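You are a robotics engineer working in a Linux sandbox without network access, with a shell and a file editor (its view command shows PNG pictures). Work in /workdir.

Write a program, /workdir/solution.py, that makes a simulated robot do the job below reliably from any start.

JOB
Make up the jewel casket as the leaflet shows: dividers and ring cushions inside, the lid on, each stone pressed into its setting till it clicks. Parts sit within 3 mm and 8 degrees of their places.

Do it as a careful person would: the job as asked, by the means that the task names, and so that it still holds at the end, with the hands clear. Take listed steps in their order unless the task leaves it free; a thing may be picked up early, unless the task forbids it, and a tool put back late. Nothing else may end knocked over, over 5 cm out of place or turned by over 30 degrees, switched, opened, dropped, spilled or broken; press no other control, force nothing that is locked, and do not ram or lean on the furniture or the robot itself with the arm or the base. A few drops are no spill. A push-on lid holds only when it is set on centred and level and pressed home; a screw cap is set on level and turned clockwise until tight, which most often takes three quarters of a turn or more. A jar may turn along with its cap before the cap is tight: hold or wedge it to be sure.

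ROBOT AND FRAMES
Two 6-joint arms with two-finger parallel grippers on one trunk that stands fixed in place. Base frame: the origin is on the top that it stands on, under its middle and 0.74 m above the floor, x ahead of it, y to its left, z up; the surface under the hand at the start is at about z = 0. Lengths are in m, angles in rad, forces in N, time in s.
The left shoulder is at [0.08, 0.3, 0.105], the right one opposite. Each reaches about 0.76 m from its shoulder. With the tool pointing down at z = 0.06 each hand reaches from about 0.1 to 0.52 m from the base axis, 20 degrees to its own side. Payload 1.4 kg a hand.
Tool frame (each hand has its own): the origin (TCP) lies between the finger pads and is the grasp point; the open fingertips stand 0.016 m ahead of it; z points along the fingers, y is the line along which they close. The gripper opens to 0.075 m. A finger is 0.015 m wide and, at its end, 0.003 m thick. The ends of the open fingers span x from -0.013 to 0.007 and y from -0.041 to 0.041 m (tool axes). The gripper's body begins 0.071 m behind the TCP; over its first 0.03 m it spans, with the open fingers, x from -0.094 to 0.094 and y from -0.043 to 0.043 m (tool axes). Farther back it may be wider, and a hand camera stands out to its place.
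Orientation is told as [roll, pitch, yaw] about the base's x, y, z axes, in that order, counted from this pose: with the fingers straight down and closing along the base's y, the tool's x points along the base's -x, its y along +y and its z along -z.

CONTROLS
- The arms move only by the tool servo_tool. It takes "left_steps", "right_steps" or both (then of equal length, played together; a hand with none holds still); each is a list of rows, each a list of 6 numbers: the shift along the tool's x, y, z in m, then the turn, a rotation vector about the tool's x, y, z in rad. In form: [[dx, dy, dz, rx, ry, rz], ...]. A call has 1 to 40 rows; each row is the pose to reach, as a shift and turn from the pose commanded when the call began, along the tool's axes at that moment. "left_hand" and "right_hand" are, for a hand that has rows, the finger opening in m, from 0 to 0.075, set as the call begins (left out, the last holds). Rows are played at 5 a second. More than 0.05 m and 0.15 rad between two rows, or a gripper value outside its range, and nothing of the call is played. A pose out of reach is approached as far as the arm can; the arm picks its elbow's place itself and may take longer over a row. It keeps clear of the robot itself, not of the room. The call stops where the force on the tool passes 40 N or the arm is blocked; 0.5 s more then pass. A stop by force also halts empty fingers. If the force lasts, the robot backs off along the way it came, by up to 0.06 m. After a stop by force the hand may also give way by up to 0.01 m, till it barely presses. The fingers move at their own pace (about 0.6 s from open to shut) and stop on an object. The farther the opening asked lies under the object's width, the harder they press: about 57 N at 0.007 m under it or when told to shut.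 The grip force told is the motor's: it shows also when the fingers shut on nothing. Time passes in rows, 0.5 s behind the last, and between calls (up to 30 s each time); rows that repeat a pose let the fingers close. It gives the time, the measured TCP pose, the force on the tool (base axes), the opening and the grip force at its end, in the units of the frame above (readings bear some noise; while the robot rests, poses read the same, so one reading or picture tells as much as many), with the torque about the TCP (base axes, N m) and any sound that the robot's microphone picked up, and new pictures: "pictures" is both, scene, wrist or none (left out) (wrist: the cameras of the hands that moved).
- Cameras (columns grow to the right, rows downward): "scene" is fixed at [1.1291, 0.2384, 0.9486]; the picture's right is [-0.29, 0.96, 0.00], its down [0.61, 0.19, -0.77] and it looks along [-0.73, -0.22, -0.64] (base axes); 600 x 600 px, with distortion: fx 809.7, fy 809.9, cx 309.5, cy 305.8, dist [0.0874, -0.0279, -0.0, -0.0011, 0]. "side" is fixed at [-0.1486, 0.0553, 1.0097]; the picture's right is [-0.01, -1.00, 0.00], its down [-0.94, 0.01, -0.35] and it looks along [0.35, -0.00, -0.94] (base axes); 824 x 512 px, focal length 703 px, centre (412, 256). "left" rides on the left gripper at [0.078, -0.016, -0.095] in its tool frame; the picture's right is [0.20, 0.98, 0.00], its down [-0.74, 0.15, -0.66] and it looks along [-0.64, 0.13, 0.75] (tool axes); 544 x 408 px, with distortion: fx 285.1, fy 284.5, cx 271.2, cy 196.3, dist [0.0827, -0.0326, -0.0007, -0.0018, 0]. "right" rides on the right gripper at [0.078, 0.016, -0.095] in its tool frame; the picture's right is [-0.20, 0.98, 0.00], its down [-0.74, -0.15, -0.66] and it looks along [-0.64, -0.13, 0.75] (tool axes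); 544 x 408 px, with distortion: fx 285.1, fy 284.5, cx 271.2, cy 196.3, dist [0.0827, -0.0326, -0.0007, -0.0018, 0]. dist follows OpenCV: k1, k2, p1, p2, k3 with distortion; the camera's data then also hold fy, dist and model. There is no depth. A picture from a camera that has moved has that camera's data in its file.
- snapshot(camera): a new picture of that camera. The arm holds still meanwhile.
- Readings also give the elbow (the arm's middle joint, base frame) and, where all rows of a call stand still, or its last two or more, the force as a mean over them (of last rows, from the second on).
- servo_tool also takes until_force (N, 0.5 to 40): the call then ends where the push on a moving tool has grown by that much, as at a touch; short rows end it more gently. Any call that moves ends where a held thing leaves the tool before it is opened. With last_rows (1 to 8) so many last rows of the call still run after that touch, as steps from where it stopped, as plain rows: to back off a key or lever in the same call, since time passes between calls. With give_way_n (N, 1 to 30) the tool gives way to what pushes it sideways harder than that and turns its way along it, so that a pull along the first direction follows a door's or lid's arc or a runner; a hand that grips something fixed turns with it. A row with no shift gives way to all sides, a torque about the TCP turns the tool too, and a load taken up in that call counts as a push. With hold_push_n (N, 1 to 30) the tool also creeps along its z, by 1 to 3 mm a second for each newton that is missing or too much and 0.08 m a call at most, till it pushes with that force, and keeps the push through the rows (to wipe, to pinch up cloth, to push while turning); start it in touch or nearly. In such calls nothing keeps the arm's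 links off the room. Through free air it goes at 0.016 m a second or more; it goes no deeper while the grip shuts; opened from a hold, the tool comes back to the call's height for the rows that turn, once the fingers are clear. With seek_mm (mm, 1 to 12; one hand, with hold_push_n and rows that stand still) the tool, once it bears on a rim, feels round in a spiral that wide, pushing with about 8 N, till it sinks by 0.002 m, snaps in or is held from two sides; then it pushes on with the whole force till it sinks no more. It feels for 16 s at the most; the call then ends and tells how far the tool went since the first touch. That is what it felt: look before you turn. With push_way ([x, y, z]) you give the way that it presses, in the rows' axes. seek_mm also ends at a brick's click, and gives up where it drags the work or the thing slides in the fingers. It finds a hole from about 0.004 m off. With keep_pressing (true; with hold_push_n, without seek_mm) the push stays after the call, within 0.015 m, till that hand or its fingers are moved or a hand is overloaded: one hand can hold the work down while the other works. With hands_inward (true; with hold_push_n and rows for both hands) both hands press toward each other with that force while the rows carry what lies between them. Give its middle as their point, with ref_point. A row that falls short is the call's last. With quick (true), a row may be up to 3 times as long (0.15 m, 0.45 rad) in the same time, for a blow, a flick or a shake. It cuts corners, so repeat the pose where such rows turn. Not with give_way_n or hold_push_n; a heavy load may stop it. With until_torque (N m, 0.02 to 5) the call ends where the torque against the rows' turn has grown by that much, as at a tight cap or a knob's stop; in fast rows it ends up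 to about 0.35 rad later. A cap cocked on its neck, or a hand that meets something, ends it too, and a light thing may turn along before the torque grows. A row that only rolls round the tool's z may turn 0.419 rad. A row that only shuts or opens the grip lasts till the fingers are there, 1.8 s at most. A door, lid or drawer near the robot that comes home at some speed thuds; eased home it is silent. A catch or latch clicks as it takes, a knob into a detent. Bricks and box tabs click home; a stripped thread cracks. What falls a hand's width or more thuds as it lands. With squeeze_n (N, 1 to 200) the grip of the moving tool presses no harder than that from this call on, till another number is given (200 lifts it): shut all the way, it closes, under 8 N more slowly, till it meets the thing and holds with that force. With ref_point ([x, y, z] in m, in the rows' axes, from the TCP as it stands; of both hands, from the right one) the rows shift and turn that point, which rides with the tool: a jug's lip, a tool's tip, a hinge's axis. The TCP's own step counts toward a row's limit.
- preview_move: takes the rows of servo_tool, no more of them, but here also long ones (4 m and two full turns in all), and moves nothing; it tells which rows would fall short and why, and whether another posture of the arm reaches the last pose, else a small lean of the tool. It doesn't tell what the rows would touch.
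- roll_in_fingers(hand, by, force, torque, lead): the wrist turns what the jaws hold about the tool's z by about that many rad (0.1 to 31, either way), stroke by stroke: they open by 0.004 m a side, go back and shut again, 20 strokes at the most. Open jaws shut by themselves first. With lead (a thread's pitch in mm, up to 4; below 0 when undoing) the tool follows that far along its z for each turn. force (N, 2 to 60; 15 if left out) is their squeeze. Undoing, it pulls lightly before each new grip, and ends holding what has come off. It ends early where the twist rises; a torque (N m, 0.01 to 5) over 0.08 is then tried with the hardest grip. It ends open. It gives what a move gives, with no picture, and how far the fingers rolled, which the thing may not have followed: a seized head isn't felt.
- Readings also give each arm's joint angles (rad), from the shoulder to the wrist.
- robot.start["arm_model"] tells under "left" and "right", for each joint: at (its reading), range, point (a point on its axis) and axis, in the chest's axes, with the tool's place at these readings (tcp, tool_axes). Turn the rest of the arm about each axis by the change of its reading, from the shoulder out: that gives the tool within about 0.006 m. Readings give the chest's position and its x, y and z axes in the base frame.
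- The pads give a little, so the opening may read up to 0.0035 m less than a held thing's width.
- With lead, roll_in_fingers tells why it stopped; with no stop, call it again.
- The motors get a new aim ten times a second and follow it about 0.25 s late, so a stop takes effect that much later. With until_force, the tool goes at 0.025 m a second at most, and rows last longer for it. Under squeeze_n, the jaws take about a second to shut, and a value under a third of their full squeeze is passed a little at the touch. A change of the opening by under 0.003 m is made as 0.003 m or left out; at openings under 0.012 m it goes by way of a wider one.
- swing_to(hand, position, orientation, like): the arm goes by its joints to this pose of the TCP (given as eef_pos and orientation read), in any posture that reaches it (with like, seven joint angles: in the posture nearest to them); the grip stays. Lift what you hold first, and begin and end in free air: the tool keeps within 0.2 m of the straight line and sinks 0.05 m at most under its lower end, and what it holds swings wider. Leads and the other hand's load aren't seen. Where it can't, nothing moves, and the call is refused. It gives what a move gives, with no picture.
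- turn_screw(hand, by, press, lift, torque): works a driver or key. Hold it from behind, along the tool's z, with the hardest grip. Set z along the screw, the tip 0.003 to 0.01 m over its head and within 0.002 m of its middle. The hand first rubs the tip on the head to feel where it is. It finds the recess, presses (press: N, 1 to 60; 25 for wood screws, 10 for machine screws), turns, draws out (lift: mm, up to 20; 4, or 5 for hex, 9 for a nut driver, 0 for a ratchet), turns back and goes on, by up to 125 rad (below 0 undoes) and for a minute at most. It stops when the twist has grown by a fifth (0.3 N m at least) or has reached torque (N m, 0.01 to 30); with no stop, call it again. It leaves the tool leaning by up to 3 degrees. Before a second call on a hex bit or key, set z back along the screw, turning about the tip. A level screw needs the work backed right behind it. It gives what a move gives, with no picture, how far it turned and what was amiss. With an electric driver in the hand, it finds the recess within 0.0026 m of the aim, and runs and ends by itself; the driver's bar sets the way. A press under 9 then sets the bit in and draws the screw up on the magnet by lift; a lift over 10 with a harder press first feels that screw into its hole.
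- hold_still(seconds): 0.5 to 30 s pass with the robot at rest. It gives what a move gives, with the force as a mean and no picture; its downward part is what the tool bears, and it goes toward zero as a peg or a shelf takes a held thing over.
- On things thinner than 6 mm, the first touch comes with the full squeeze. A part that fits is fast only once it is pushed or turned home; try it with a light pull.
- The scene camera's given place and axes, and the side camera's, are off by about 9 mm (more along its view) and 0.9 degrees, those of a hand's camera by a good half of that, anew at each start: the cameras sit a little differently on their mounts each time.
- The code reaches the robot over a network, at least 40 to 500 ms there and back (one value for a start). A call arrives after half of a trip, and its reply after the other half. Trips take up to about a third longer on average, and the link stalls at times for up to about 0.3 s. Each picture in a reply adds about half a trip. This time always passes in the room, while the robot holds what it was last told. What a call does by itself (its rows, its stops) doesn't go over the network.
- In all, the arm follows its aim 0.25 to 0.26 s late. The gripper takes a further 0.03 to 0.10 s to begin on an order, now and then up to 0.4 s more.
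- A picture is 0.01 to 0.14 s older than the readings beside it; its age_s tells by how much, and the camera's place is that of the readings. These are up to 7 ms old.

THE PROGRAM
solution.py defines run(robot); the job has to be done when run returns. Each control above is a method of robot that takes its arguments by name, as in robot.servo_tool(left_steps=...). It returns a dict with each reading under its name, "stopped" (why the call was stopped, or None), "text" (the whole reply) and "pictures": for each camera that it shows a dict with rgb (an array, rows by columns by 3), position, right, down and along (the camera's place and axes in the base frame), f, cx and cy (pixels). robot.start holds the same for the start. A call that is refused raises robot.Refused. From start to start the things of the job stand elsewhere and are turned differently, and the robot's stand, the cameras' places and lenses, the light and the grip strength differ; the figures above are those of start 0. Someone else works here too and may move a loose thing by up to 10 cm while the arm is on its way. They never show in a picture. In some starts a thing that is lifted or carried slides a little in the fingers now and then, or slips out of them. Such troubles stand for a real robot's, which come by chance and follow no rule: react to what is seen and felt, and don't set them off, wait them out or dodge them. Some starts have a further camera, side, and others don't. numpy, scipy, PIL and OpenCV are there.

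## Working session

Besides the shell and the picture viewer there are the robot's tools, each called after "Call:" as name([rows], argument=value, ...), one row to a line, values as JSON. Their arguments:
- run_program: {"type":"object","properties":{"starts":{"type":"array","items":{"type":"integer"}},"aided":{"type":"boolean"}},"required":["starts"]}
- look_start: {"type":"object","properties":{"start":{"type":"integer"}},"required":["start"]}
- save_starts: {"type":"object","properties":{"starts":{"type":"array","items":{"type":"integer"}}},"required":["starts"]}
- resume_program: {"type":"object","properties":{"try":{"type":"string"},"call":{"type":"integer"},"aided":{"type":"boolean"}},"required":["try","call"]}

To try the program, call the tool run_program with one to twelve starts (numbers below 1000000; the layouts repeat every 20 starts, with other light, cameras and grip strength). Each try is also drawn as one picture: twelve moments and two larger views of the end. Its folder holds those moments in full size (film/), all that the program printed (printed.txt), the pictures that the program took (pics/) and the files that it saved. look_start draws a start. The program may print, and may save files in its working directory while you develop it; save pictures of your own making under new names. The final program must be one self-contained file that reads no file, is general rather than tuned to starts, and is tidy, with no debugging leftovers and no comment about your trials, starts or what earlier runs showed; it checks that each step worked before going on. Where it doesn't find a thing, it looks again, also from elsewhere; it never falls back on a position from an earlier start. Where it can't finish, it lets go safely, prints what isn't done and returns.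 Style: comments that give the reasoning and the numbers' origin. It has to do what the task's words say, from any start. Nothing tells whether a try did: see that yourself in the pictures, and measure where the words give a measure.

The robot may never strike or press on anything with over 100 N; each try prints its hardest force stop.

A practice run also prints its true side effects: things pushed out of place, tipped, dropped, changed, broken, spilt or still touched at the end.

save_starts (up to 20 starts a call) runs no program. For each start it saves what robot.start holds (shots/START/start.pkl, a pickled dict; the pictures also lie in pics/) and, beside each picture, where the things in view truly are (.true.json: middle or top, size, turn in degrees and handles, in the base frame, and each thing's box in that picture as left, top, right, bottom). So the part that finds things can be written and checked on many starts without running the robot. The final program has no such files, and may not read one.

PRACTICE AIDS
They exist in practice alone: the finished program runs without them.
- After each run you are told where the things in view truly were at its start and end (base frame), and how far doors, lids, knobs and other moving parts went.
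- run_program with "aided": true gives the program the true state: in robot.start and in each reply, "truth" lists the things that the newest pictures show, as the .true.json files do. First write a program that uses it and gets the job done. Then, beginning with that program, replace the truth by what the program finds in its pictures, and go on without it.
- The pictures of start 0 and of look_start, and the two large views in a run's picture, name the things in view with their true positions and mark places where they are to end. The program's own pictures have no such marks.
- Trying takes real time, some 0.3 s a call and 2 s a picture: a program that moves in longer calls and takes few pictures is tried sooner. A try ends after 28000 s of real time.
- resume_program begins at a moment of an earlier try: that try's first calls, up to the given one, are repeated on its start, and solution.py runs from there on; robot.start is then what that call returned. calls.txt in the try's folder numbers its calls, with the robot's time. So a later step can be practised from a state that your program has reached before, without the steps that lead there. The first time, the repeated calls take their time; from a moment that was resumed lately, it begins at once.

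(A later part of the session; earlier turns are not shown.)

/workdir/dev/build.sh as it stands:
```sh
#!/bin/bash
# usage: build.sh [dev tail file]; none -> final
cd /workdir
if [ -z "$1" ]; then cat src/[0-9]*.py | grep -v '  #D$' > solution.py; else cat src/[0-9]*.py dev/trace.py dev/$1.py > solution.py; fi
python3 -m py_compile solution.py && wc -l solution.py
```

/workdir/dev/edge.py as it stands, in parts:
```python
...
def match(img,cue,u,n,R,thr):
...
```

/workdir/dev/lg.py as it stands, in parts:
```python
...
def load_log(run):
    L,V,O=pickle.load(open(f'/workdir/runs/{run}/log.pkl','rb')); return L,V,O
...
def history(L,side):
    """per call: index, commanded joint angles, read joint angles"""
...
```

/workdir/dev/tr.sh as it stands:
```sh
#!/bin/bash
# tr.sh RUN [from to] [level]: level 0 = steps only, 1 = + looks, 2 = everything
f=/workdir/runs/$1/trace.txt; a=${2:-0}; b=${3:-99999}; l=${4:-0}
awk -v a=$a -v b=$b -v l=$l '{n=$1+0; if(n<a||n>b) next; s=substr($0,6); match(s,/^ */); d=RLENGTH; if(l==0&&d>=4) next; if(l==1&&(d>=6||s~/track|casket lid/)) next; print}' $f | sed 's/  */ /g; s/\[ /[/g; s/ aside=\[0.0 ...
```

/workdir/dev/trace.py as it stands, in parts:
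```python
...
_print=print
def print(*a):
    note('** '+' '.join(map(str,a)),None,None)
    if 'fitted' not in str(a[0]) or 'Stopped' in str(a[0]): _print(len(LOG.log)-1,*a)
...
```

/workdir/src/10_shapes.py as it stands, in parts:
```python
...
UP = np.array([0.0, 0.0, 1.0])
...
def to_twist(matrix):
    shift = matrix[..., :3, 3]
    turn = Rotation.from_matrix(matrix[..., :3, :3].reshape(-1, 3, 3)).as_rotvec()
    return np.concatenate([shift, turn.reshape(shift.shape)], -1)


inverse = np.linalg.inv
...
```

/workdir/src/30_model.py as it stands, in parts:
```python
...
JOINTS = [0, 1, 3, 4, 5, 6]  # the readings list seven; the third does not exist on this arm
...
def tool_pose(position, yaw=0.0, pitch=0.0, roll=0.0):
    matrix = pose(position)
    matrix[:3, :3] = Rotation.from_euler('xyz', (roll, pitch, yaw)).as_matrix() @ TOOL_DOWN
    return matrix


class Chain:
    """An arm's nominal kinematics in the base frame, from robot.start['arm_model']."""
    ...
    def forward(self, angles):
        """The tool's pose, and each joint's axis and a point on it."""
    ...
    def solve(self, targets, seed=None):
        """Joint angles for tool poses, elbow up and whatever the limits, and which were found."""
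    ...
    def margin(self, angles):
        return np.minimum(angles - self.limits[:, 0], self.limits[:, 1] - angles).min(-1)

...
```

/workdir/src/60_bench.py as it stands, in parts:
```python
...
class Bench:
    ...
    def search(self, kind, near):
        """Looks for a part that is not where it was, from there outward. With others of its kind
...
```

```bash
cd /workdir && dev/tr.sh 013_start1 484 550 2 | grep -v "gap want\|track\|mount" | cut -c1-165 | awk '!/lower/ || $1>535'; echo; dev/tr.sh 013_start1 633 665 2 | grep -v "gap want\|track\|mount" | cut -c1-140
```

```text
 496 in r d[-0.3 -0.0 -0.3] r[-0.2 0.0 0.0] at[0 0 72]
 502 casket lid=False n=0 share=0.0 at=[-0.5 0.4 0.0 0.0 0.0 0.1]
 502 lid off=[0.4 -0.1 -0.0 -0.1 0.2 -0.1]
 502 ** lid: fitted
 502 take kind=turquoise at=[-68.9 14.2 19.0]
 502 pick l d[-26.9 484.7 95.4] r[-0.5 -0.8 -145.5] at[-96 499 157] est[-68.9 14.2 19.0] y0 t0 true[-68 14 19] y-97 t0 score=3.35 lean=0 gap=30.0
 509 casket lid=True n=216 share=0.92 at=[0.5 -0.0 40.1 0.0 0.0 89.7]
 509 locate kind=turquoise planes=[35] up=12 tilted=21 tilt=0
 509 pick l d[-36.8 0.5 19.0] r[31.2 0.3 -177.1] at[-104 15 81] est[-67.5 14.1 19.1] y-0 t0 true[-68 14 19] y-97 t0 score=3.17 lean=0 gap=30.0
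 515 wider share=0.6 wider=0.6
 515 casket lid=True n=171 share=0.76 at=[0.5 -0.0 41.0 0.0 0.1 90.0]
 515 locate kind=turquoise planes=[35, 36] up=87 tilted=65 tilt=28
 515 pick l d[-0.5 -2.8 -1.8] r[13.7 -6.4 -1.9] at[-67 14 62] est[-68.2 13.7 21.1] y-151 t28 true[-68 14 19] y-97 t0 score=2.96 lean=18 gap=30.0
 523 closed l d[0.4 0.7 0.0] r[-0.1 -0.2 -0.1] at[-66 18 34] gap=12.6 width=14.0
 525 casket lid=True n=209 share=0.59 at=[0.3 0.3 40.4 -0.0 0.4 90.1]
 525 hold est[-67.8 13.9 20.7] y-151 t28 true[-68 14 19] y-97 t0 slid=None gap=12.6
 526 put l d[-98.4 63.7 -19.9] r[17.7 28.8 116.5] at[-67 18 50] seat=0
 532 casket lid=True n=199 share=0.86 at=[-0.1 0.2 40.1 0.1 0.0 90.2]
 532 in hand planes=21 cost=23
 532 hold est[29.9 -48.2 87.2] y90 t0 true[30 -49 86] y147 t27 slid=[0.9 -0.3 0.1 0.8 4.5 0.2] gap=12.6
 535 casket lid=True n=208 share=0.82 at=[0.0 -0.1 40.5 0.2 0.0 90.0]
 535 in hand planes=18 cost=22
 535 hold est[30.6 -48.1 66.2] y90 t1 true[31 -49 65] y147 t27 slid=[0.7 -0.5 0.5 1.5 3.9 0.4] gap=12.6
 536 lower l d[0.1 0.3 3.1] r[0.1 -0.0 0.2] F[-3.1 2.7 -1.4] sunk=5.3
 537 lower l d[0.6 -0.3 2.1] r[-0.0 -0.1 0.2] F[1.5 -0.1 2.0] sunk=0.9
 538 lower l d[0.2 -0.4 2.2] r[-0.1 -0.2 -0.0] F[-2.0 2.1 0.1] sunk=-0.1
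 539 lower l d[0.0 -0.7 2.1] r[-0.2 -0.3 -0.0] F[1.4 -0.4 1.3] sunk=0.1
 540 lower l d[-0.7 0.2 0.5] r[-0.1 -0.2 -0.1] F[-4.3 4.4 0.2] sunk=1.6
 541 lower l d[-0.2 -0.3 1.5] r[-0.1 -0.0 -0.1] F[1.0 0.3 0.7] sunk=-1.0
 542 lower l d[-0.1 -0.0 1.1] r[-0.1 -0.0 0.0] F[-0.1 0.6 0.3] sunk=-0.6
 543 press l d[-0.4 0.2 1.8] r[0.1 0.0 -0.1] F[0.9 -0.8 6.7] force=3 heard=
 544 press l d[-0.4 0.7 0.5] r[0.3 0.1 -0.0] F[2.0 -1.2 11.3] force=8 heard=
 545 press l d[-0.3 1.8 -1.2] r[0.6 0.3 0.0] F[-0.6 0.8 14.1] force=13 heard=
 546 press l d[-0.7 2.4 -2.6] r[0.6 0.3 0.0] F[-0.2 -0.1 20.1] force=18 heard=
 547 press l d[-2.3 3.1 -5.2] r[0.9 0.6 -0.0] F[-1.5 2.3 20.5] force=23 heard=
 548 press l d[-2.4 3.3 -7.2] r[1.3 0.7 -0.2] F[-1.3 2.3 24.4] force=28 heard=
 549 !! stopped=stopped in row 3 (left hand): the arm was blocked; the commanded pose is now the measured one heard=None
 549 ** turquoise: the left arm was stopped in row 3 (left hand): the arm was blocked; the commanded pose is now the measured one

 633 casket lid=True n=171 share=0.82 at=[-0.7 -0.1 39.9 0.0 -0.0 90.0]
 633 in hand planes=18 cost=26
 633 hold est[27.9 49.8 67.8] y165 t1 true[27 49 68] y-131 t1 slid=[0.0 0.1 0.7 0.1 -5.4 0.0] gap=12.2
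 634 lower l d[0.1 -0.8 8.9] r[-0.1 -0.0 -0.1] F[-2.2 1.6 -0.3] sunk=1.5
 635 lower l d[-0.8 0.3 4.9] r[-0.0 0.0 0.0] F[1.2 -0.6 0.1] sunk=4.0
 636 lower l d[-0.4 0.1 3.2] r[-0.2 -0.1 -0.0] F[0.8 -1.4 0.5] sunk=1.7
 637 lower l d[0.2 -0.1 2.6] r[-0.2 -0.1 -0.0] F[1.8 -1.5 0.4] sunk=0.6
 638 lower l d[0.2 -0.4 2.9] r[-0.1 -0.1 0.0] F[-0.6 0.7 -0.9] sunk=-0.3
 639 lower l d[0.3 -0.5 1.6] r[-0.1 -0.1 0.0] F[-1.1 1.2 0.0] sunk=0.9
 640 lower l d[-0.2 -0.0 1.5] r[-0.0 -0.0 -0.0] F[-1.5 1.1 0.1] sunk=0.2
 641 lower l d[-0.0 -0.0 1.5] r[-0.1 -0.1 -0.0] F[-0.7 0.6 0.8] sunk=-0.0
 642 lower l d[-0.1 0.2 1.4] r[-0.0 -0.0 -0.0] F[-0.3 1.0 0.7] sunk=0.1
 643 lower l d[-0.1 0.2 1.4] r[-0.0 -0.0 -0.0] F[-0.9 0.4 1.2] sunk=-0.0
 644 press l d[0.1 0.6 2.2] r[-0.0 -0.2 0.0] F[1.9 -1.9 6.3] force=3 heard=
 645 press l d[0.1 0.5 1.4] r[0.4 0.1 -0.0] F[-0.9 -0.2 8.1] force=8 heard=
 646 press l d[-0.4 0.8 0.2] r[0.4 0.0 -0.1] F[-0.7 1.1 12.4] force=13 heard=
 647 press l d[0.7 2.3 -3.8] r[0.7 -0.4 -0.0] F[-0.2 0.7 16.9] force=18 heard=
 648 press l d[0.4 1.9 -4.5] r[0.8 -0.2 -0.1] F[0.0 0.4 20.2] force=23 heard=
 649 press l d[-0.6 2.9 -6.6] r[1.3 0.3 -0.1] F[1.0 0.6 23.6] force=28 heard=
 650 press l d[-0.2 3.2 -12.2] r[1.9 0.8 -0.1] F[-0.5 1.2 28.0] force=33 heard=
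 651 press l d[0.7 0.1 -0.9] r[0.7 0.2 0.5] F[-3.3 4.3 0.1] force=3 heard=
 652 press l d[0.9 0.9 -2.2] r[0.6 -0.2 0.0] F[1.7 -1.0 7.3] force=8 heard=
 653 press l d[1.2 1.3 -3.2] r[0.7 -0.3 -0.4] F[1.6 -0.2 11.6] force=13 heard=
 654 press l d[1.2 2.0 -4.2] r[1.0 0.1 -0.2] F[-0.8 0.0 15.4] force=18 heard=
 655 press l d[1.1 2.0 -5.2] r[0.9 -0.1 -0.0] F[0.2 -0.4 21.8] force=23 heard=
 656 press l d[0.2 3.1 -7.3] r[1.4 0.5 0.0] F[-0.5 2.4 23.3] force=28 heard=
 657 press l d[-0.5 3.1 -12.0] r[1.7 0.7 -0.1] F[-0.3 -0.4 28.3] force=33 heard=
 658 press l d[0.6 0.4 -1.4] r[0.4 -0.2 0.5] F[-1.2 3.2 1.9] force=3 heard=
 659 press l d[0.8 0.8 -2.5] r[0.3 -0.5 0.3] F[3.2 -0.9 8.2] force=8 heard=
 660 press l d[0.5 1.2 -3.3] r[0.5 -0.5 0.1] F[0.8 -0.2 11.7] force=13 heard=
 661 press l d[-0.2 1.6 -4.2] r[0.7 -0.3 0.1] F[-1.3 2.9 15.9] force=18 heard=
 662 press l d[-0.3 1.4 -5.1] r[0.7 -0.3 0.1] F[2.1 -0.5 21.8] force=23 heard=
 663 press l d[-1.1 2.5 -7.2] r[1.2 0.1 -0.1] F[0.3 0.8 25.5] force=28 heard=
 664 press l d[-1.9 3.2 -12.1] r[1.6 0.4 -0.2] F[-0.7 1.2 27.8] force=33 heard=
 665 press l d[-0.2 -1.0 1.2] r[-0.0 -0.2 -0.1] F[-2.5 3.5 -0.7] force=3 heard=
```

```bash
cd /workdir && cat > dev/snaps.py <<'EOF'
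import sys,re,glob
for run in sys.argv[1:]:
  for f in sorted(glob.glob(f'/workdir/runs/{run}*/trace.txt')):
    out=[];kind='';seq=[];slid=''
    for l in open(f):
        if ' take ' in l: kind=l.split('kind=')[1][:4]
        if '  hold' in l: slid=re.sub(r'\s+',' ',l.split('slid=')[1].split('gap')[0]).replace('[ ','[')
        if ' press ' in l:
            d=[float(x) for x in re.search(r'd\[(.*?)\]',l).group(1).split()]; F=float(re.search(r'F\[(.*?)\]',l).group(1).split()[2])
            seq.append((d,F,l.split('force=')[1].split()[0],'snap' in l,l.split()[2],l.split()[0]))
        elif seq and ('  in ' in l or '**' in l):
            s=seq[-1]; print(f.split('/')[3][4:],s[5],kind,s[4],'n=%d'%len(seq),'F=%s/%.0f'%(s[2],s[1]),'SNAP' if s[3] else 'none','first',seq[0][0],'last',s[0],slid); seq=[]
EOF
python3 dev/snaps.py 013
```

```text
start0 594 turq l n=4 F=18/17 SNAP first [-0.1, -0.1, 0.8] last [-0.8, 0.5, -1.7] [0.6 0.0 -0.3 -0.0 1.0 -0.0] 
start0 656 turq l n=4 F=18/20 SNAP first [-0.4, 0.1, 1.5] last [-0.2, 0.1, -0.8] [0.3 -0.1 0.4 0.3 -0.7 -0.1] 
start0 706 turq r n=4 F=18/14 SNAP first [0.0, -1.0, -0.1] last [0.2, -1.0, -3.0] [-0.9 0.0 -0.7 -0.1 -0.4 -0.0] 
start0 754 turq r n=4 F=18/17 SNAP first [0.5, 0.6, 1.0] last [0.8, 0.5, -1.3] [1.6 -0.1 1.8 0.0 -5.3 -0.0] 
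start0 803 carn l n=4 F=18/17 SNAP first [0.0, -0.8, -0.1] last [0.1, -1.0, -1.8] [-0.7 0.2 0.5 -0.7 5.0 0.5] 
start1 548 turq l n=6 F=28/24 none first [-0.4, 0.2, 1.8] last [-2.4, 3.3, -7.2] [0.7 -0.5 0.5 1.5 3.9 0.4] 
start1 575 turq l n=6 F=28/26 none first [0.0, 0.3, 1.9] last [-2.2, 3.9, -8.2] [0.5 -0.3 0.4 1.0 3.3 0.3] 
start1 706 turq l n=63 F=33/29 none first [0.1, 0.6, 2.2] last [-0.2, 2.6, -11.8] [0.0 0.1 0.7 0.1 -5.4 0.0] 
start1 785 turq l n=63 F=33/30 none first [-0.8, 0.7, 0.1] last [0.5, 0.8, -12.2] [-0.2 -0.0 -0.3 0.4 -1.0 0.0] 
start1 843 turq l n=3 F=13/13 SNAP first [0.1, 0.5, 0.6] last [0.2, 1.1, -2.5] [-1.5 0.2 0.4 0.1 -7.1 0.0] 
start1 891 turq l n=4 F=18/19 SNAP first [0.3, 0.2, 0.9] last [0.6, -0.0, -2.3] [0.8 0.1 0.6 -0.2 -2.1 -0.0] 
start1 939 turq r n=4 F=18/18 SNAP first [0.4, -0.2, 0.4] last [0.7, -0.3, -2.1] [0.6 -0.2 -0.5 0.2 -0.8 0.0] 
start1 984 turq r n=3 F=13/14 SNAP first [-0.5, 0.7, 0.6] last [-2.3, -0.2, -1.8] [1.4 -0.2 0.6 0.4 -2.2 0.0] 
start1 1032 carn r n=4 F=18/17 SNAP first [0.2, 0.8, 0.3] last [-0.5, 1.2, -2.1] [-0.9 -0.2 0.1 0.4 2.0 -0.1] 
start1 1079 carn r n=4 F=18/15 SNAP first [-0.1, 0.2, -1.1] last [-0.7, 1.1, -4.3] [-2.2 -0.3 -1.5 0.8 1.5 -0.6] 
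start1 1125 lapi r n=4 F=18/18 SNAP first [0.1, 0.4, 0.6] last [-0.6, 0.8, -2.1] [-0.1 -0.2 -0.1 0.4 1.7 -0.3] 
start1 1172 lapi r n=4 F=18/18 SNAP first [0.1, 0.2, 1.0] last [-0.8, 0.5, -2.0] [-0.5 -0.1 0.2 0.4 2.2 -0.1] 
start1 1218 amet r n=4 F=18/17 SNAP first [0.4, 0.2, 0.6] last [1.1, -0.1, -2.0] [0.2 -0.0 0.1 0.1 -0.1 0.0] 
start2 615 turq l n=4 F=18/17 SNAP first [-0.8, -0.2, -0.0] last [-2.0, 0.7, -3.7] [0.8 0.1 -0.4 -0.1 0.9 0.0] 
start2 666 turq r n=4 F=18/18 SNAP first [-0.0, 0.1, 1.1] last [-0.5, 0.7, -0.6] [0.4 0.0 -0.0 -0.1 -0.3 0.0] 
start2 756 turq l n=4 F=18/17 SNAP first [-0.0, -0.2, -0.0] last [0.5, -0.1, -3.2] [0.2 0.1 0.2 -0.4 -1.5 -0.0] 
start2 801 turq r n=4 F=18/17 SNAP first [-0.4, 0.5, 0.5] last [-2.1, -0.3, -2.0] [0.4 -0.1 -0.4 0.2 0.4 -0.0] 
start2 856 carn r n=3 F=13/14 SNAP first [0.1, 0.4, 2.5] last [-1.1, 2.7, -1.8] [0.1 -0.2 0.1 0.3 2.1 0.2] 
start2 904 carn r n=3 F=13/14 SNAP first [-0.6, 0.4, 0.5] last [-1.0, 0.8, -1.5] [-1.3 -0.1 -0.1 0.3 4.1 -0.4] 
start2 949 lapi r n=4 F=18/18 SNAP first [-0.5, 0.1, 0.5] last [-0.7, 0.9, -1.9] [-0.2 -0.0 0.3 0.1 0.9 0.1] 
start2 996 lapi r n=4 F=18/17 SNAP first [0.2, 0.3, 0.3] last [-0.5, 0.8, -2.2] [0.0 -0.1 0.0 -0.0 -1.2 0.0] 
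start2 1055 amet r n=4 F=18/19 SNAP first [-0.3, 0.5, 2.5] last [-0.2, 1.1, 0.0] [0.9 0.2 0.7 -0.2 -0.4 -0.0] 
start4 573 turq r n=4 F=18/17 SNAP first [0.4, -0.7, -0.3] last [-0.6, -1.9, -3.7] [-0.0 0.0 0.0 -0.2 -1.2 -0.0] 
start4 628 turq l n=4 F=18/17 SNAP first [-0.4, 0.2, 0.9] last [-1.0, 0.8, -2.4] [0.6 -0.1 0.1 0.6 -0.5 0.0] 
start4 688 turq r n=4 F=18/16 SNAP first [-0.5, -0.4, -0.5] last [-0.1, -1.8, -3.7] [0.2 0.0 -0.2 -0.1 0.1 0.0] 
start4 729 turq r n=4 F=18/16 SNAP first [0.5, -0.1, 0.3] last [0.9, -0.2, -3.0] [1.6 -0.2 1.1 -0.2 -5.8 -0.0] 
start4 773 carn l n=4 F=18/19 SNAP first [-0.5, -0.3, -0.8] last [-0.6, -0.9, -3.9] [-1.6 0.1 0.8 -0.2 6.6 0.6] 
start4 871 carn r n=4 F=18/16 SNAP first [-0.6, 0.7, -0.8] last [-0.6, 0.7, -3.5] [-1.3 -0.2 -0.0 0.3 3.0 0.2] 
start4 923 lapi r n=4 F=18/17 SNAP first [-0.1, 1.1, 0.5] last [-0.5, 0.9, -2.1] [-0.3 0.0 0.5 0.1 2.0 0.2] 
start4 1042 lapi r n=63 F=33/28 none first [-0.1, 0.8, -1.3] last [-1.0, -0.5, -8.9] [-0.2 -0.2 -0.9 0.3 2.4 0.0] 
start4 1120 lapi r n=63 F=33/30 none first [0.4, 0.5, -0.8] last [-1.5, -0.1, -8.1] [-0.4 -0.2 -1.1 0.3 2.4 0.1] 
start5 529 turq r n=4 F=18/18 SNAP first [0.5, 0.3, -0.1] last [0.2, 1.2, -2.2] [0.4 -0.0 -0.0 -0.0 -0.6 0.0] 
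start5 574 turq r n=3 F=13/14 SNAP first [0.6, -0.4, 1.1] last [1.2, -0.2, -0.5] [0.8 -0.0 0.0 -0.0 -0.7 0.0] 
start5 713 turq r n=4 F=18/18 SNAP first [0.1, 0.3, 2.3] last [1.9, 0.1, -3.2] [0.2 0.1 0.8 -0.4 -2.0 -0.0] 
```

```bash
cd /workdir && dev/tr.sh 013_start4 925 1290 1 | grep -v " pick \|mount" | cut -c1-165 | head -75
```

```text
 929 done est[-0.2 -36.1 56.1] y90 t0 true[0 -36 56] y-89 t0
 929 ** lapis: fitted
 929 take kind=lapis at=[34.1 -337.5 7.0]
 935 locate kind=lapis planes=[36] up=7 tilted=0 tilt=179
 940 lost kind=lapis at=[33.0 -337.8 7.0]
 940 ** lapis: it is no longer where it was
 946 new kind=lapis at=[32.9 -339.8 7.0]
 946 take kind=lapis at=[32.9 -339.8 7.0]
 950 locate kind=lapis planes=[36] up=6 tilted=16 tilt=0
 955 locate kind=lapis planes=[36, 36] up=18 tilted=27 tilt=0
 962 closed r d[0.7 -0.3 -0.6] r[0.0 -0.4 -0.1] at[36 -339 19] gap=12.8 width=14.0
 964 in hand planes=21 cost=10
 964 hold est[35.1 -338.5 6.4] y5 t0 true[33 -339 7] y5 t180 slid=[-0.6 -0.1 -0.3 0.2 1.9 0.1] gap=12.8
 965 put r d[34.5 -374.9 -32.1] r[-0.2 0.4 -84.9] at[34 -338 37] seat=1
 970 in hand planes=23 cost=24
 970 hold est[0.0 35.0 87.1] y90 t0 true[0 33 88] y90 t179 slid=[-0.7 -0.1 -0.5 0.7 2.2 0.2] gap=12.8
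 973 in hand planes=20 cost=11
 973 hold est[-0.4 35.6 68.6] y90 t1 true[-1 33 69] y90 t180 slid=[-0.2 -0.2 -0.9 0.3 2.4 0.0] gap=12.8
1042 ** lapis: it does not click
1044 put r d[0.3 1.0 36.5] r[0.8 -0.2 0.0] at[0 38 105] seat=1
1049 in hand planes=21 cost=13
1049 hold est[0.8 36.5 91.2] y90 t1 true[0 34 92] y90 t179 slid=[-0.6 -0.2 -0.9 0.5 2.1 0.0] gap=12.8
1052 in hand planes=19 cost=13
1052 hold est[-0.9 34.3 68.3] y90 t0 true[-1 32 69] y90 t180 slid=[-0.4 -0.2 -1.1 0.3 2.4 0.1] gap=12.8
1120 ** lapis: it does not click
1122 set down r d[-21.1 256.5 71.3] r[-0.3 -1.3 149.5] at[-1 36 103] tilt=0 on_mat=True
1128 in hand planes=22 cost=9
1128 hold est[21.1 -220.4 52.7] y-60 t1 true[20 -218 54] y-60 t179 slid=[-0.6 -0.2 -1.0 0.6 2.8 -0.1] gap=12.8
1142 take kind=lapis at=[19.6 -218.6 19.0]
1146 lost kind=lapis at=[19.6 -218.6 19.0]
1146 ** lapis: it is no longer where it was
1153 new kind=lapis at=[20.7 -217.3 19.0]
1153 take kind=lapis at=[20.7 -217.3 19.0]
1157 locate kind=lapis planes=[36] up=6 tilted=0 tilt=177
1162 lost kind=lapis at=[18.8 -219.2 19.2]
1162 ** lapis: it is no longer where it was
1168 new kind=lapis at=[20.6 -217.3 19.0]
1168 take kind=lapis at=[20.6 -217.3 19.0]
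1172 locate kind=lapis planes=[36] up=6 tilted=0 tilt=179
1177 locate kind=lapis planes=[36, 36] up=18 tilted=-9 tilt=179
1185 closed r d[0.4 0.3 -0.3] r[-0.2 0.1 -0.0] at[16 -211 29] gap=12.8 width=14.0
1187 in hand planes=21 cost=33
1187 hold est[19.5 -216.3 19.0] y-85 t179 true[20 -217 19] y-61 t179 slid=[-0.7 0.2 1.7 0.5 -4.2 1.0] gap=12.8
1188 set down r d[-3.3 61.0 19.0] r[34.8 -97.9 -127.8] at[15 -210 48] tilt=102 on_mat=True
1194 in hand planes=13 cost=14
1194 hold est[21.7 -279.6 52.6] y101 t102 true[22 -280 52] y95 t104 slid=[-0.1 0.2 1.2 -0.0 -1.0 0.7] gap=12.8
1212 take kind=lapis at=[19.4 -273.4 20.7]
1216 locate kind=lapis planes=[36] up=26 tilted=32 tilt=0
1221 locate kind=lapis planes=[36, 36] up=77 tilted=59 tilt=92
1226 lost kind=lapis at=[20.0 -279.2 19.1]
1226 ** lapis: it is no longer where it was
1233 new kind=lapis at=[19.7 -277.7 19.0]
1233 take kind=lapis at=[19.7 -277.7 19.0]
1238 locate kind=lapis planes=[36] up=18 tilted=18 tilt=96
1243 lost kind=lapis at=[19.9 -279.5 19.4]
1243 ** lapis: it is no longer where it was
1250 new kind=lapis at=[19.7 -277.8 19.0]
1250 take kind=lapis at=[19.7 -277.8 19.0]
1255 locate kind=lapis planes=[36] up=16 tilted=18 tilt=0
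1260 locate kind=lapis planes=[36, 36] up=38 tilted=32 tilt=99
1265 lost kind=lapis at=[19.9 -279.2 19.4]
1265 ** lapis: it is no longer where it was
1272 new kind=lapis at=[19.8 -277.8 19.0]
1272 take kind=lapis at=[19.8 -277.8 19.0]
1277 locate kind=lapis planes=[36] up=15 tilted=18 tilt=0
1282 locate kind=lapis planes=[36, 36] up=36 tilted=34 tilt=99
1287 lost kind=lapis at=[20.0 -279.3 19.4]
1287 ** lapis: it is no longer where it was
1287 ** Stopped, because the lapis could not be fitted. Not fitted: 1 x lapis, 1 x amethyst.
```

```bash
cd /workdir && cat dev/pics.py | head -30; python3 dev/pics.py 013_start4 4 2 200,80,360,240 935 940 950 955 964 1146 1221 1226
```

```text
from lg import *
# pics.py RUN cols scale crop(x0,y0,x1,y1|-) idx...   (believed parts drawn when env O=1)
L,V,O=load_log(sys.argv[1]);ims=[];s=float(sys.argv[3]);c=(0,0,544,408) if sys.argv[4]=='-' else eval(sys.argv[4])
for i in map(int,sys.argv[5:]):
    v=view_of(L,V,i); items=[]
    if os.environ.get('O') and i in V: items=[([Solid(KINDS[n].corners,'')],p) for n,p,h,se in V[i]['parts']]
    ims.append(overlay(v,items,s,c,text=i))
mont(ims,'/workdir/tmp/m.png',int(sys.argv[2]))
```

View /workdir/tmp/m.png

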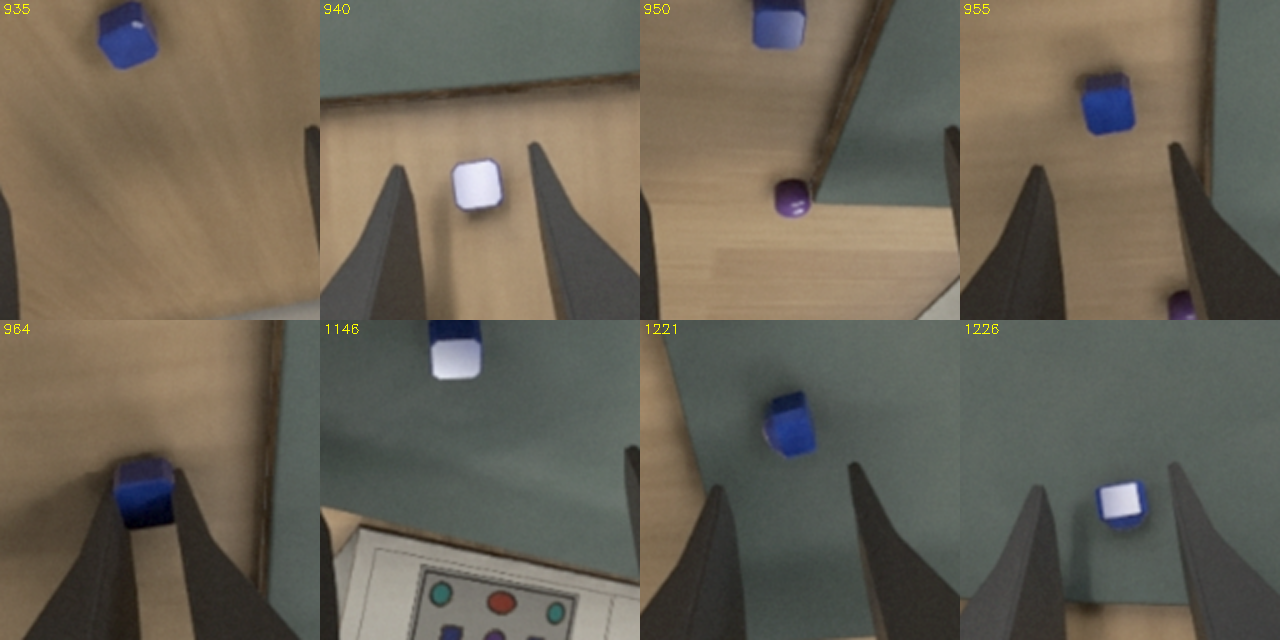

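```bash
cd /workdir && dev/tr.sh 013_start0 808 880 1 | grep -v "mount" | cut -c1-175 | head -30; echo; dev/tr.sh 013_start5 580 765 1 | grep -v "mount" | cut -c1-175 | head -64
```

```text
 809 done est[30.0 0.4 56.4] y90 t0 true[30 0 56] y-90 t0
 809 ** carnelian: fitted
 809 take kind=carnelian at=[-95.7 -313.7 19.0]
 809 pick r d[30.6 -88.3 96.5] r[-1.3 -0.9 56.0] at[-65 -402 158] est[-95.7 -313.7 19.0] y0 t0 true[-101 -319 7] y158 t0 score=0.58 lean=0 gap=38.0
 815 locate kind=carnelian planes=[36] up=65 tilted=59 tilt=4
 815 pick r d[3.7 6.8 28.7] r[-16.4 -11.8 52.6] at[-96 -312 79] est[-100.3 -319.4 7.8] y162 t4 true[-101 -319 7] y158 t0 score=-0.45 lean=0 gap=37.00000000000001
 816 ** carnelian: the right arm cannot reach that far
 818 take kind=carnelian at=[-100.3 -319.4 7.8]
 818 pick r d[2.2 6.2 63.4] r[-16.7 -12.0 52.5] at[-97 -313 114] est[-100.3 -319.4 7.8] y162 t4 true[-101 -319 7] y158 t0 score=-0.45 lean=0 gap=37.00000000000001
 822 pick r d[-12.9 3.1 59.9] r[-11.5 2.0 91.7] at[-112 -316 110] est[-100.3 -319.4 7.8] y162 t4 true[-101 -319 7] y158 t0 score=-0.45 lean=0 gap=37.00000000000001
 827 pick r d[-13.1 2.2 63.8] r[-10.8 3.3 94.0] at[-113 -317 114] est[-100.3 -319.4 7.8] y162 t4 true[-101 -319 7] y158 t0 score=-0.45 lean=0 gap=37.00000000000001
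 831 pick r d[-13.0 2.2 63.8] r[-10.7 3.3 94.0] at[-112 -317 114] est[-100.3 -319.4 7.8] y162 t4 true[-101 -319 7] y158 t0 score=-0.45 lean=0 gap=37.00000000000001
 835 pick r d[-12.9 2.2 63.8] r[-10.7 3.2 94.0] at[-112 -317 114] est[-100.3 -319.4 7.8] y162 t4 true[-101 -319 7] y158 t0 score=-0.45 lean=0 gap=37.00000000000001
 839 pick r d[-12.8 2.3 64.0] r[-10.7 3.2 94.0] at[-112 -317 114] est[-100.3 -319.4 7.8] y162 t4 true[-101 -319 7] y158 t0 score=-0.45 lean=0 gap=37.00000000000001
 843 pick r d[-12.8 2.3 64.1] r[-10.7 3.2 94.0] at[-112 -317 114] est[-100.3 -319.4 7.8] y162 t4 true[-101 -319 7] y158 t0 score=-0.45 lean=0 gap=37.00000000000001
 847 ** carnelian: no sure grip was found
 849 take kind=carnelian at=[-100.3 -319.4 7.8]
 849 pick r d[-25.3 12.8 79.4] r[-18.7 -4.7 66.6] at[-125 -306 130] est[-100.3 -319.4 7.8] y162 t4 true[-101 -319 7] y158 t0 score=-0.45 lean=0 gap=37.00000000000001
 853 pick r d[-25.3 5.0 76.4] r[-13.4 8.0 99.7] at[-125 -314 127] est[-100.3 -319.4 7.8] y162 t4 true[-101 -319 7] y158 t0 score=-0.45 lean=0 gap=37.00000000000001
 857 pick r d[-25.4 5.0 76.4] r[-13.4 8.0 99.7] at[-125 -314 127] est[-100.3 -319.4 7.8] y162 t4 true[-101 -319 7] y158 t0 score=-0.45 lean=0 gap=37.00000000000001
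 861 pick r d[-25.4 5.0 76.4] r[-13.4 8.0 99.7] at[-125 -314 127] est[-100.3 -319.4 7.8] y162 t4 true[-101 -319 7] y158 t0 score=-0.45 lean=0 gap=37.00000000000001
 865 pick r d[-25.4 5.0 76.3] r[-13.4 7.9 99.7] at[-125 -314 127] est[-100.3 -319.4 7.8] y162 t4 true[-101 -319 7] y158 t0 score=-0.45 lean=0 gap=37.00000000000001
 869 pick r d[-25.3 5.0 76.3] r[-13.4 7.9 99.7] at[-125 -314 127] est[-100.3 -319.4 7.8] y162 t4 true[-101 -319 7] y158 t0 score=-0.45 lean=0 gap=37.00000000000001
 873 pick r d[-25.3 5.0 76.3] r[-13.3 7.9 99.7] at[-125 -314 127] est[-100.3 -319.4 7.8] y162 t4 true[-101 -319 7] y158 t0 score=-0.45 lean=0 gap=37.00000000000001
 877 ** carnelian: no sure grip was found
 879 take kind=carnelian at=[-100.3 -319.4 7.8]
 879 pick r d[-25.9 7.3 76.3] r[-13.9 7.3 97.2] at[-125 -312 127] est[-100.3 -319.4 7.8] y162 t4 true[-101 -319 7] y158 t0 score=-0.45 lean=0 gap=37.00000000000001

 580 done est[-29.7 -50.7 56.2] y90 t0 true[-30 -51 56] y158 t0
 580 ** turquoise: fitted
 580 take kind=turquoise at=[-141.2 -257.8 7.0]
 580 pick r d[110.5 208.4 44.1] r[-5.1 -3.6 75.1] at[-31 -51 94] est[-141.2 -257.8 7.0] y0 t0 true[-139 -257 7] y74 t0 score=2.64 lean=6 gap=21.0
 585 locate kind=turquoise planes=[36] up=10 tilted=19 tilt=0
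 585 pick r d[-2.2 4.7 24.2] r[-3.1 23.0 -72.3] at[-141 -255 74] est[-139.1 -257.3 7.0] y0 t0 true[-139 -257 7] y74 t0 score=-0.69 lean=12 gap=21.0
 590 locate kind=turquoise planes=[36, 36] up=18 tilted=23 tilt=0
 590 pick r d[-5.2 4.2 59.7] r[-3.4 13.5 -58.4] at[-143 -256 109] est[-138.7 -257.3 7.0] y0 t0 true[-139 -257 7] y74 t0 score=-0.69 lean=12 gap=21.0
 595 locate kind=turquoise planes=[36, 36, 36] up=26 tilted=26 tilt=0
 595 pick r d[-6.2 3.9 66.7] r[-3.5 12.6 -55.4] at[-144 -256 116] est[-138.7 -257.3 7.0] y0 t0 true[-139 -257 7] y74 t0 score=-0.69 lean=12 gap=21.0
 599 locate kind=turquoise planes=[36, 36, 36] up=24 tilted=22 tilt=12
 599 pick r d[-4.3 7.9 66.5] r[-18.9 -9.2 40.5] at[-144 -256 116] est[-139.1 -256.7 8.3] y-56 t12 true[-139 -257 7] y74 t0 score=-0.98 lean=42 gap=21.0
 599 ** turquoise: the right arm cannot reach that far
 601 take kind=turquoise at=[-139.1 -256.7 8.3]
 601 pick r d[-4.0 8.5 66.4] r[-19.0 -8.9 39.8] at[-144 -255 116] est[-139.1 -256.7 8.3] y-56 t12 true[-139 -257 7] y74 t0 score=-0.98 lean=42 gap=21.0
 605 locate kind=turquoise planes=[36] up=12 tilted=21 tilt=0
 605 pick r d[-0.7 2.5 67.4] r[-3.8 11.7 -71.9] at[-139 -257 117] est[-138.9 -257.3 7.0] y-1 t0 true[-139 -257 7] y74 t0 score=-0.69 lean=12 gap=21.0
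 609 locate kind=turquoise planes=[36, 36] up=85 tilted=62 tilt=20
 609 pick r d[-1.7 5.8 65.2] r[-8.7 -5.2 42.2] at[-141 -255 117] est[-138.4 -257.3 8.9] y-74 t20 true[-139 -257 7] y74 t0 score=-0.99 lean=36 gap=21.0
 613 locate kind=turquoise planes=[36, 36, 36] up=168 tilted=105 tilt=20
 613 pick r d[-2.1 10.3 66.4] r[-25.4 -11.7 40.5] at[-141 -255 116] est[-138.2 -257.5 8.9] y-76 t20 true[-139 -257 7] y74 t0 score=-1.28 lean=54 gap=21.0
 613 ** turquoise: the right arm cannot reach that far
 615 take kind=turquoise at=[-138.2 -257.5 8.9]
 615 pick r d[-2.4 12.3 73.4] r[-26.5 -13.9 46.3] at[-142 -253 123] est[-138.2 -257.5 8.9] y-76 t20 true[-139 -257 7] y74 t0 score=-1.29 lean=54 gap=21.0
 619 locate kind=turquoise planes=[36] up=9 tilted=18 tilt=0
 619 pick r d[-1.7 2.1 23.5] r[16.8 -18.6 86.8] at[-140 -257 73] est[-139.2 -257.2 7.0] y-1 t0 true[-139 -257 7] y74 t0 score=-0.68 lean=12 gap=21.0
 619 ** turquoise: the right arm cannot reach that far
 622 take kind=turquoise at=[-139.2 -257.2 7.0]
 622 pick r d[-2.8 2.6 45.0] r[15.7 -18.4 86.7] at[-141 -257 94] est[-139.2 -257.2 7.0] y-1 t0 true[-139 -257 7] y74 t0 score=-0.68 lean=12 gap=21.0
 627 locate kind=turquoise planes=[36] up=9 tilted=18 tilt=0
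 627 pick r d[-0.9 2.9 22.8] r[-3.9 24.1 -72.7] at[-139 -257 72] est[-139.1 -257.3 7.0] y0 t0 true[-139 -257 7] y74 t0 score=-0.69 lean=12 gap=21.0
 632 locate kind=turquoise planes=[36, 36] up=17 tilted=24 tilt=0
 632 pick r d[-5.3 3.4 60.9] r[-4.1 13.2 -58.4] at[-143 -256 110] est[-138.7 -257.2 7.0] y1 t0 true[-139 -257 7] y74 t0 score=-0.69 lean=12 gap=21.0
 637 locate kind=turquoise planes=[36, 36, 36] up=25 tilted=28 tilt=0
 637 pick r d[-5.7 4.7 65.5] r[-4.1 12.5 -56.1] at[-144 -255 115] est[-138.6 -257.2 7.0] y1 t0 true[-139 -257 7] y74 t0 score=-0.69 lean=12 gap=21.0
 641 locate kind=turquoise planes=[36, 36, 36] up=24 tilted=23 tilt=12
 641 pick r d[-3.6 8.6 65.4] r[-19.3 -8.4 42.2] at[-144 -255 115] est[-139.1 -256.6 8.3] y-58 t12 true[-139 -257 7] y74 t0 score=-0.96 lean=42 gap=21.0
 641 ** turquoise: the right arm cannot reach that far
 643 take kind=turquoise at=[-139.1 -256.6 8.3]
 643 pick r d[-3.7 8.6 65.4] r[-19.3 -8.4 42.2] at[-144 -255 115] est[-139.1 -256.6 8.3] y-58 t12 true[-139 -257 7] y74 t0 score=-0.96 lean=42 gap=21.0
 647 locate kind=turquoise planes=[36] up=10 tilted=20 tilt=0
 647 pick r d[0.1 2.5 23.3] r[-3.3 23.0 -72.4] at[-138 -257 73] est[-139.1 -257.2 7.0] y0 t0 true[-139 -257 7] y74 t0 score=-0.69 lean=12 gap=21.0
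 652 locate kind=turquoise planes=[36, 36] up=17 tilted=22 tilt=0
 652 pick r d[-4.0 3.2 61.6] r[-3.6 13.5 -56.4] at[-142 -257 111] est[-138.6 -257.2 7.0] y-0 t0 true[-139 -257 7] y74 t0 score=-0.69 lean=12 gap=21.0
 657 locate kind=turquoise planes=[36, 36, 36] up=22 tilted=24 tilt=0
 657 pick r d[-4.9 3.3 65.7] r[-3.5 12.5 -54.7] at[-143 -256 115] est[-138.7 -257.1 7.0] y0 t0 true[-139 -257 7] y74 t0 score=-0.68 lean=12 gap=21.0
 661 locate kind=turquoise planes=[36, 36, 36] up=18 tilted=20 tilt=0
 661 pick r d[-4.9 3.4 65.7] r[-3.5 12.5 -54.5] at[-143 -256 115] est[-138.6 -257.2 7.0] y0 t0 true[-139 -257 7] y74 t0 score=-0.69 lean=12 gap=21.0
 665 locate kind=turquoise planes=[36, 36, 36] up=18 tilted=21 tilt=0
 665 pick r d[-4.9 3.4 65.7] r[-3.6 12.5 -54.5] at[-143 -256 115] est[-138.6 -257.2 7.0] y0 t0 true[-139 -257 7] y74 t0 score=-0.69 lean=12 gap=21.0
 669 locate kind=turquoise planes=[36, 36, 36] up=21 tilted=22 tilt=0
 669 pick r d[-4.8 3.5 65.7] r[-3.4 12.6 -53.4] at[-143 -256 115] est[-138.7 -257.2 7.0] y-1 t0 true[-139 -257 7] y74 t0 score=-0.68 lean=12 gap=21.0
 673 locate kind=turquoise planes=[36, 36, 36] up=21 tilted=23 tilt=0
 673 ** turquoise: no sure grip was found
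 675 take kind=turquoise at=[-77.9 -324.2 7.0]
 675 pick r d[-64.0 68.8 66.9] r[13.0 -0.5 47.4] at[-142 -255 117] est[-77.9 -324.2 7.0] y0 t0 true[-78 -324 7] y-169 t0 score=3.49 lean=0 gap=21.0
 679 locate kind=turquoise planes=[34] up=11 tilted=28 tilt=0
 679 pick r d[-0.6 -0.3 18.9] r[-15.3 -15.9 86.6] at[-78 -324 69] est[-76.9 -323.7 7.0] y2 t0 true[-78 -324 7] y-169 t0 score=3.45 lean=0 gap=21.0
 684 locate kind=turquoise planes=[34, 36] up=42 tilted=52 tilt=0
 684 pick r d[0.8 -0.4 1.0] r[-0.0 -0.2 -0.0] at[-77 -325 51] est[-78.3 -324.8 7.4] y2 t0 true[-78 -324 7] y-169 t0 score=3.53 lean=0 gap=21.0
 692 closed r d[-0.2 0.1 -0.4] r[0.0 0.2 0.1] at[-78 -325 20] gap=12.5 width=14.0
 694 in hand planes=17 cost=15
 694 hold est[-78.8 -324.7 7.4] y2 t0 true[-79 -324 7] y-169 t0 slid=[-0.4 -0.2 0.3 0.2 -3.6 0.0] gap=12.5
 695 put r d[-108.3 -372.1 -30.9] r[-0.0 0.5 -87.8] at[-80 -323 38] seat=2
```

```bash
cd /workdir && cat dev/lg.py | head -40; python3 - <<'EOF'
import sys; sys.path.insert(0,'/workdir/dev')
from lg import *
import re
for run,rng in (('013_start0',range(810,828)),('013_start5',range(581,596))):
    L,V,O=load_log(run)
    print(run,L[0][2]['arm_model']['right']['range'],L[0][2]['arm_model']['right']['point'][:2])
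    for i in rng:
        n,k,o,t=L[i]
        if n=='servo_tool':
            rows=k.get('right_steps')
            extra=[l for l in o['text'].split('\n') if not re.match(r'(time_s|left_|right_|chest)',l)]
            print(i,len(rows),np.round(rows[-1],3),o['right_eef_pos'],np.round(o['right_joint angles'],2),' | '.join(extra)[:250])
EOF
```

```text
from common import *
def load_log(run):
    L,V,O=pickle.load(open(f'/workdir/runs/{run}/log.pkl','rb')); return L,V,O
def rgb(p): return cv2.imdecode(p['rgb'],1) if p['rgb'].ndim!=3 else p['rgb']
def history(L,side):
    """per call: index, commanded joint angles, read joint angles"""
    st=L[0][2]; ch=Chain(st['arm_model'][side],np.array(st['chest position']))
    def read(o):
        rough=np.array(o[side+'_joint angles'])[JOINTS]; return ch.solve(readpose(o,side),rough)[0]
    q=read(st); C=ch.forward(q)[0]; out=[(0,q,q)]; qc=q
    for i,(n,k,o,_) in enumerate(L):
        if side+'_steps' not in k: continue
        C=C@from_twist(np.array(k[side+'_steps'][-1])); q=read(o)
        if o['stopped']: C=ch.forward(q)[0]
        qc=ch.solve(C,q)[0]; out.append((i,qc,q))
    return ch,out
KINDS={k.name:k for k in KIT}
def view_of(L,V,i):
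    (h,p),=L[i][2]['pictures'].items(); p=dict(p,rgb=rgb(p)); d=V.get(i)
    v=View(p,d['gain'] if d else np.ones(3))
    if d:
        v.camera=d['camera']; v=v.without([apply(d['tool'],c) for c in [s.corners for s in finger_solids(d['gap'])]+[HAND_FACE]],3)
    return v
def truth(L,O,i,name=''):
    return [(t['name'],np.round((np.array(t['centre'])-O)*1e3).astype(int).tolist(),t['yaw'],t['tilt']) for t in L[i][2].get('truth',[]) if name in t['name']]
013_start0 [[-2.58309, 3.01942], [-1.53589, 2.05949], [0.0, 0.0], [0.03491, 3.05433], [-1.53589, 1.53589], [0.03491, 3.10669], [-2.05949, 2.05949]] [[0.06, -0.3, -0.0409], [0.08, -0.2998, 0.0]]Traceback (most recent call last):
  File "<stdin>", line 12, in <module>
TypeError: object of type 'NoneType' has no len()
```

```bash
cd /workdir && python3 - <<'EOF'
import sys; sys.path.insert(0,'/workdir/dev')
from lg import *
import re
for run,rng in (('013_start0',range(810,828)),('013_start5',range(581,596))):
    L,V,O=load_log(run)
    ch,H=history(L,'right'); H={i:(qc,q) for i,qc,q in H}
    for i in rng:
        n,k,o,t=L[i]
        if n=='servo_tool' and 'right_steps' in k:
            rows=k.get('right_steps')
            extra=[l for l in o['text'].split('\n') if not re.match(r'(time_s|left_|right_|chest)',l)]
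            print(i,len(rows),np.round(o['right_eef_pos'],3).tolist(),'cmd',np.round(H[i][0],2).tolist(),'is',np.round(H[i][1],2).tolist(),' | '.join(extra)[:200])
EOF
```

```text
812 4 [0.17, -0.314, 0.114] cmd [0.02, -0.73, 2.32, 1.34, 1.82, 0.67] is [-0.0, -0.72, 2.31, 1.33, 1.81, 0.65] right joints allow a turn about the tool's z of: [0.349, -0.698]
813 2 [0.168, -0.312, 0.077] cmd [0.03, -0.76, 2.48, 1.22, 1.83, 0.69] is [0.03, -0.75, 2.47, 1.21, 1.83, 0.69] right joints allow a turn about the tool's z of: [0.175, -0.349]
816 2 [0.167, -0.313, 0.112] cmd [0.03, -0.73, 2.32, 1.34, 1.83, 0.69] is [0.02, -0.74, 2.33, 1.34, 1.83, 0.69] right joints allow a turn about the tool's z of: [0.349, -0.698]
817 1 [0.167, -0.313, 0.112] cmd [0.03, -0.74, 2.33, 1.34, 1.83, 0.69] is [0.02, -0.74, 2.33, 1.34, 1.83, 0.69] right joints allow a turn about the tool's z of: [0.349, -0.524]
819 15 [0.153, -0.319, 0.112] cmd [0.45, -0.34, 2.24, 1.51, 1.85, -0.57] is [0.19, -0.59, 2.3, 1.4, 1.83, 0.18] right hand out of reach, approached as far as the arm can: row 7 (row 7: the arm would meet the robot's body; short by 0.001 m and 0.122 rad) | right joints allow a turn about the tool's z of: [0.873,
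820 9 [0.153, -0.318, 0.112] cmd [0.8, -0.21, 2.48, 1.48, 1.89, -1.27] is [0.19, -0.59, 2.3, 1.4, 1.84, 0.18] right hand out of reach, approached as far as the arm can: row 1 (row 1: the arm would meet the robot's body; short by 0.004 m and 0.122 rad) | right joints allow a turn about the tool's z of: [0.873,
823 1 [0.153, -0.319, 0.116] cmd [0.81, -0.2, 2.46, 1.49, 1.89, -1.27] is [0.19, -0.59, 2.28, 1.42, 1.83, 0.18] right joints allow a turn about the tool's z of: [1.047, 0.0]
824 9 [0.153, -0.319, 0.116] cmd [1.1, -0.38, 2.56, 1.63, 1.93, 4.18] is [0.19, -0.57, 2.28, 1.42, 1.84, 0.16] right hand out of reach, approached as far as the arm can: row 1 (row 1: the arm would meet the robot's body; short by 0.001 m and 0.07 rad) | right joints allow a turn about the tool's z of: [1.047, 
825 9 [0.153, -0.32, 0.116] cmd [0.39, -1.13, 2.71, 1.48, 2.24, 2.14] is [0.2, -0.57, 2.28, 1.42, 1.84, 0.15] right hand out of reach, approached as far as the arm can: row 1 (row 1: the arm would meet the robot's body; short by 0.005 m and 0.122 rad) | right joints allow a turn about the tool's z of: [1.047,
581 2 [0.235, -0.151, 0.116] cmd [0.57, -0.04, 1.89, 1.31, 1.58, 0.84] is [0.57, -0.03, 1.89, 1.31, 1.58, 0.83] right joints allow a turn about the tool's z of: [1.222, -3.142]
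582 11 [0.124, -0.354, 0.118] cmd [-0.91, -0.44, 2.24, 1.5, 1.5, 0.13] is [-0.9, -0.44, 2.23, 1.5, 1.5, 0.13] right joints allow a turn about the tool's z of: [0.0, -0.175]
583 3 [0.124, -0.349, 0.077] cmd [-0.86, -0.2, 2.36, 1.36, 1.53, 0.18] is [-0.86, -0.23, 2.34, 1.38, 1.52, 0.18] right hand out of reach, approached as far as the arm can: row 3 (row 3: the arm would meet the robot's body; short by 0.005 m and 0.017 rad) | right joints allow a turn about the tool's z of: [0.0, 0
586 3 [0.124, -0.348, 0.093] cmd [-0.88, -0.33, 2.24, 1.51, 1.51, 0.16] is [-0.86, -0.25, 2.29, 1.45, 1.52, 0.18] right hand out of reach, approached as far as the arm can: row 2 (row 2: the arm would meet the robot's body; short by 0.01 m and 0.0 rad) | right joints allow a turn about the tool's z of: [0.0, -0.1
587 12 [0.121, -0.349, 0.112] cmd [-0.53, -0.62, 2.2, 1.56, 1.48, -0.8] is [-0.8, -0.37, 2.24, 1.5, 1.51, -0.02] right hand out of reach, approached as far as the arm can: row 4 (row 4: the arm would meet the robot's body; short by 0.001 m and 0.087 rad) | right joints allow a turn about the tool's z of: [0.0, 0
588 12 [0.121, -0.349, 0.112] cmd [-0.27, -0.78, 2.47, 1.4, 1.46, -1.59] is [-0.8, -0.37, 2.24, 1.5, 1.51, -0.02] right hand out of reach, approached as far as the arm can: row 1 (row 1: the arm would meet the robot's body; short by 0.006 m and 0.087 rad) | right joints allow a turn about the tool's z of: [0.0, 0
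591 1 [0.121, -0.349, 0.118] cmd [-0.29, -0.78, 2.44, 1.42, 1.46, -1.61] is [-0.8, -0.37, 2.22, 1.53, 1.51, -0.02] right joints allow a turn about the tool's z of: [0.0, 0.0]
592 9 [0.12, -0.35, 0.119] cmd [-0.91, -0.82, 2.47, 1.61, 1.35, 2.98] is [-0.79, -0.38, 2.22, 1.53, 1.51, -0.06] right hand out of reach, approached as far as the arm can: row 1 (row 1: the arm would meet the robot's body; short by 0.001 m and 0.07 rad) | right joints allow a turn about the tool's z of: [0.0, -0
593 8 [0.12, -0.349, 0.119] cmd [-1.12, -0.8, 2.74, 1.38, 1.39, 1.77] is [-0.79, -0.38, 2.22, 1.53, 1.51, -0.06] right hand out of reach, approached as far as the arm can: row 1 (row 1: the arm would meet the robot's body; short by 0.008 m and 0.122 rad) | right joints allow a turn about the tool's z of: [0.0, -
```

```bash
cd /workdir && cat > dev/selfc.py <<'EOF'
def experiment(robot):
    rng=np.random.default_rng(1); out=[]
    for side in ('right','left'):
        ch=Chain(robot.start['arm_model'][side],np.array(robot.start['chest position']))
        q0=np.array(robot.start[side+'_joint angles'])[JOINTS]; T0=ch.forward(q0)[0]; foot=ch.points[0]*(1,1,0)
        n=0
        while n<(420 if side=='right' else 120):
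            az=rng.uniform(-1.5,1.9)*(1 if side=='right' else -1); roll=rng.uniform(-2.0,2.0); z=rng.uniform(.015,.17)
            pitch=rng.choice([0,1,1])*rng.uniform(-.6,.6); lean=rng.choice([0,1])*rng.uniform(-.3,.3)
            u=np.array([np.cos(az),np.sin(az),0])
            rs=np.linspace(.23,.03,37)
            Ts=np.array([tool_pose(foot+u*r+UP*z,az+roll,pitch,lean) for r in rs])
            q,ok=ch.solve(Ts); ok&=ch.margin(q)>.01
            if not ok[0]: continue
            k=len(ok) if ok.all() else ok.argmin()
            if k<8: continue
            Ts=Ts[:k]; q=q[:k]
            mid=ch.forward(np.linspace(q0,q[0],4)[1:3])[0]
            rows=to_twist(inverse(T0)@np.concatenate([mid,Ts]))
            try: r=robot.r.preview_move(**{side+'_steps':rows.tolist()})
            except robot.Refused as e: _print('ref',e); n+=1; continue
            out.append((side,q,r['text'])); n+=1
            if n<4: _print(r.keys(),r['text'][:600])
    pickle.dump(out,open('prev.pkl','wb'))
EOF
bash dev/build.sh selfc
```

```text
2363 solution.py
```

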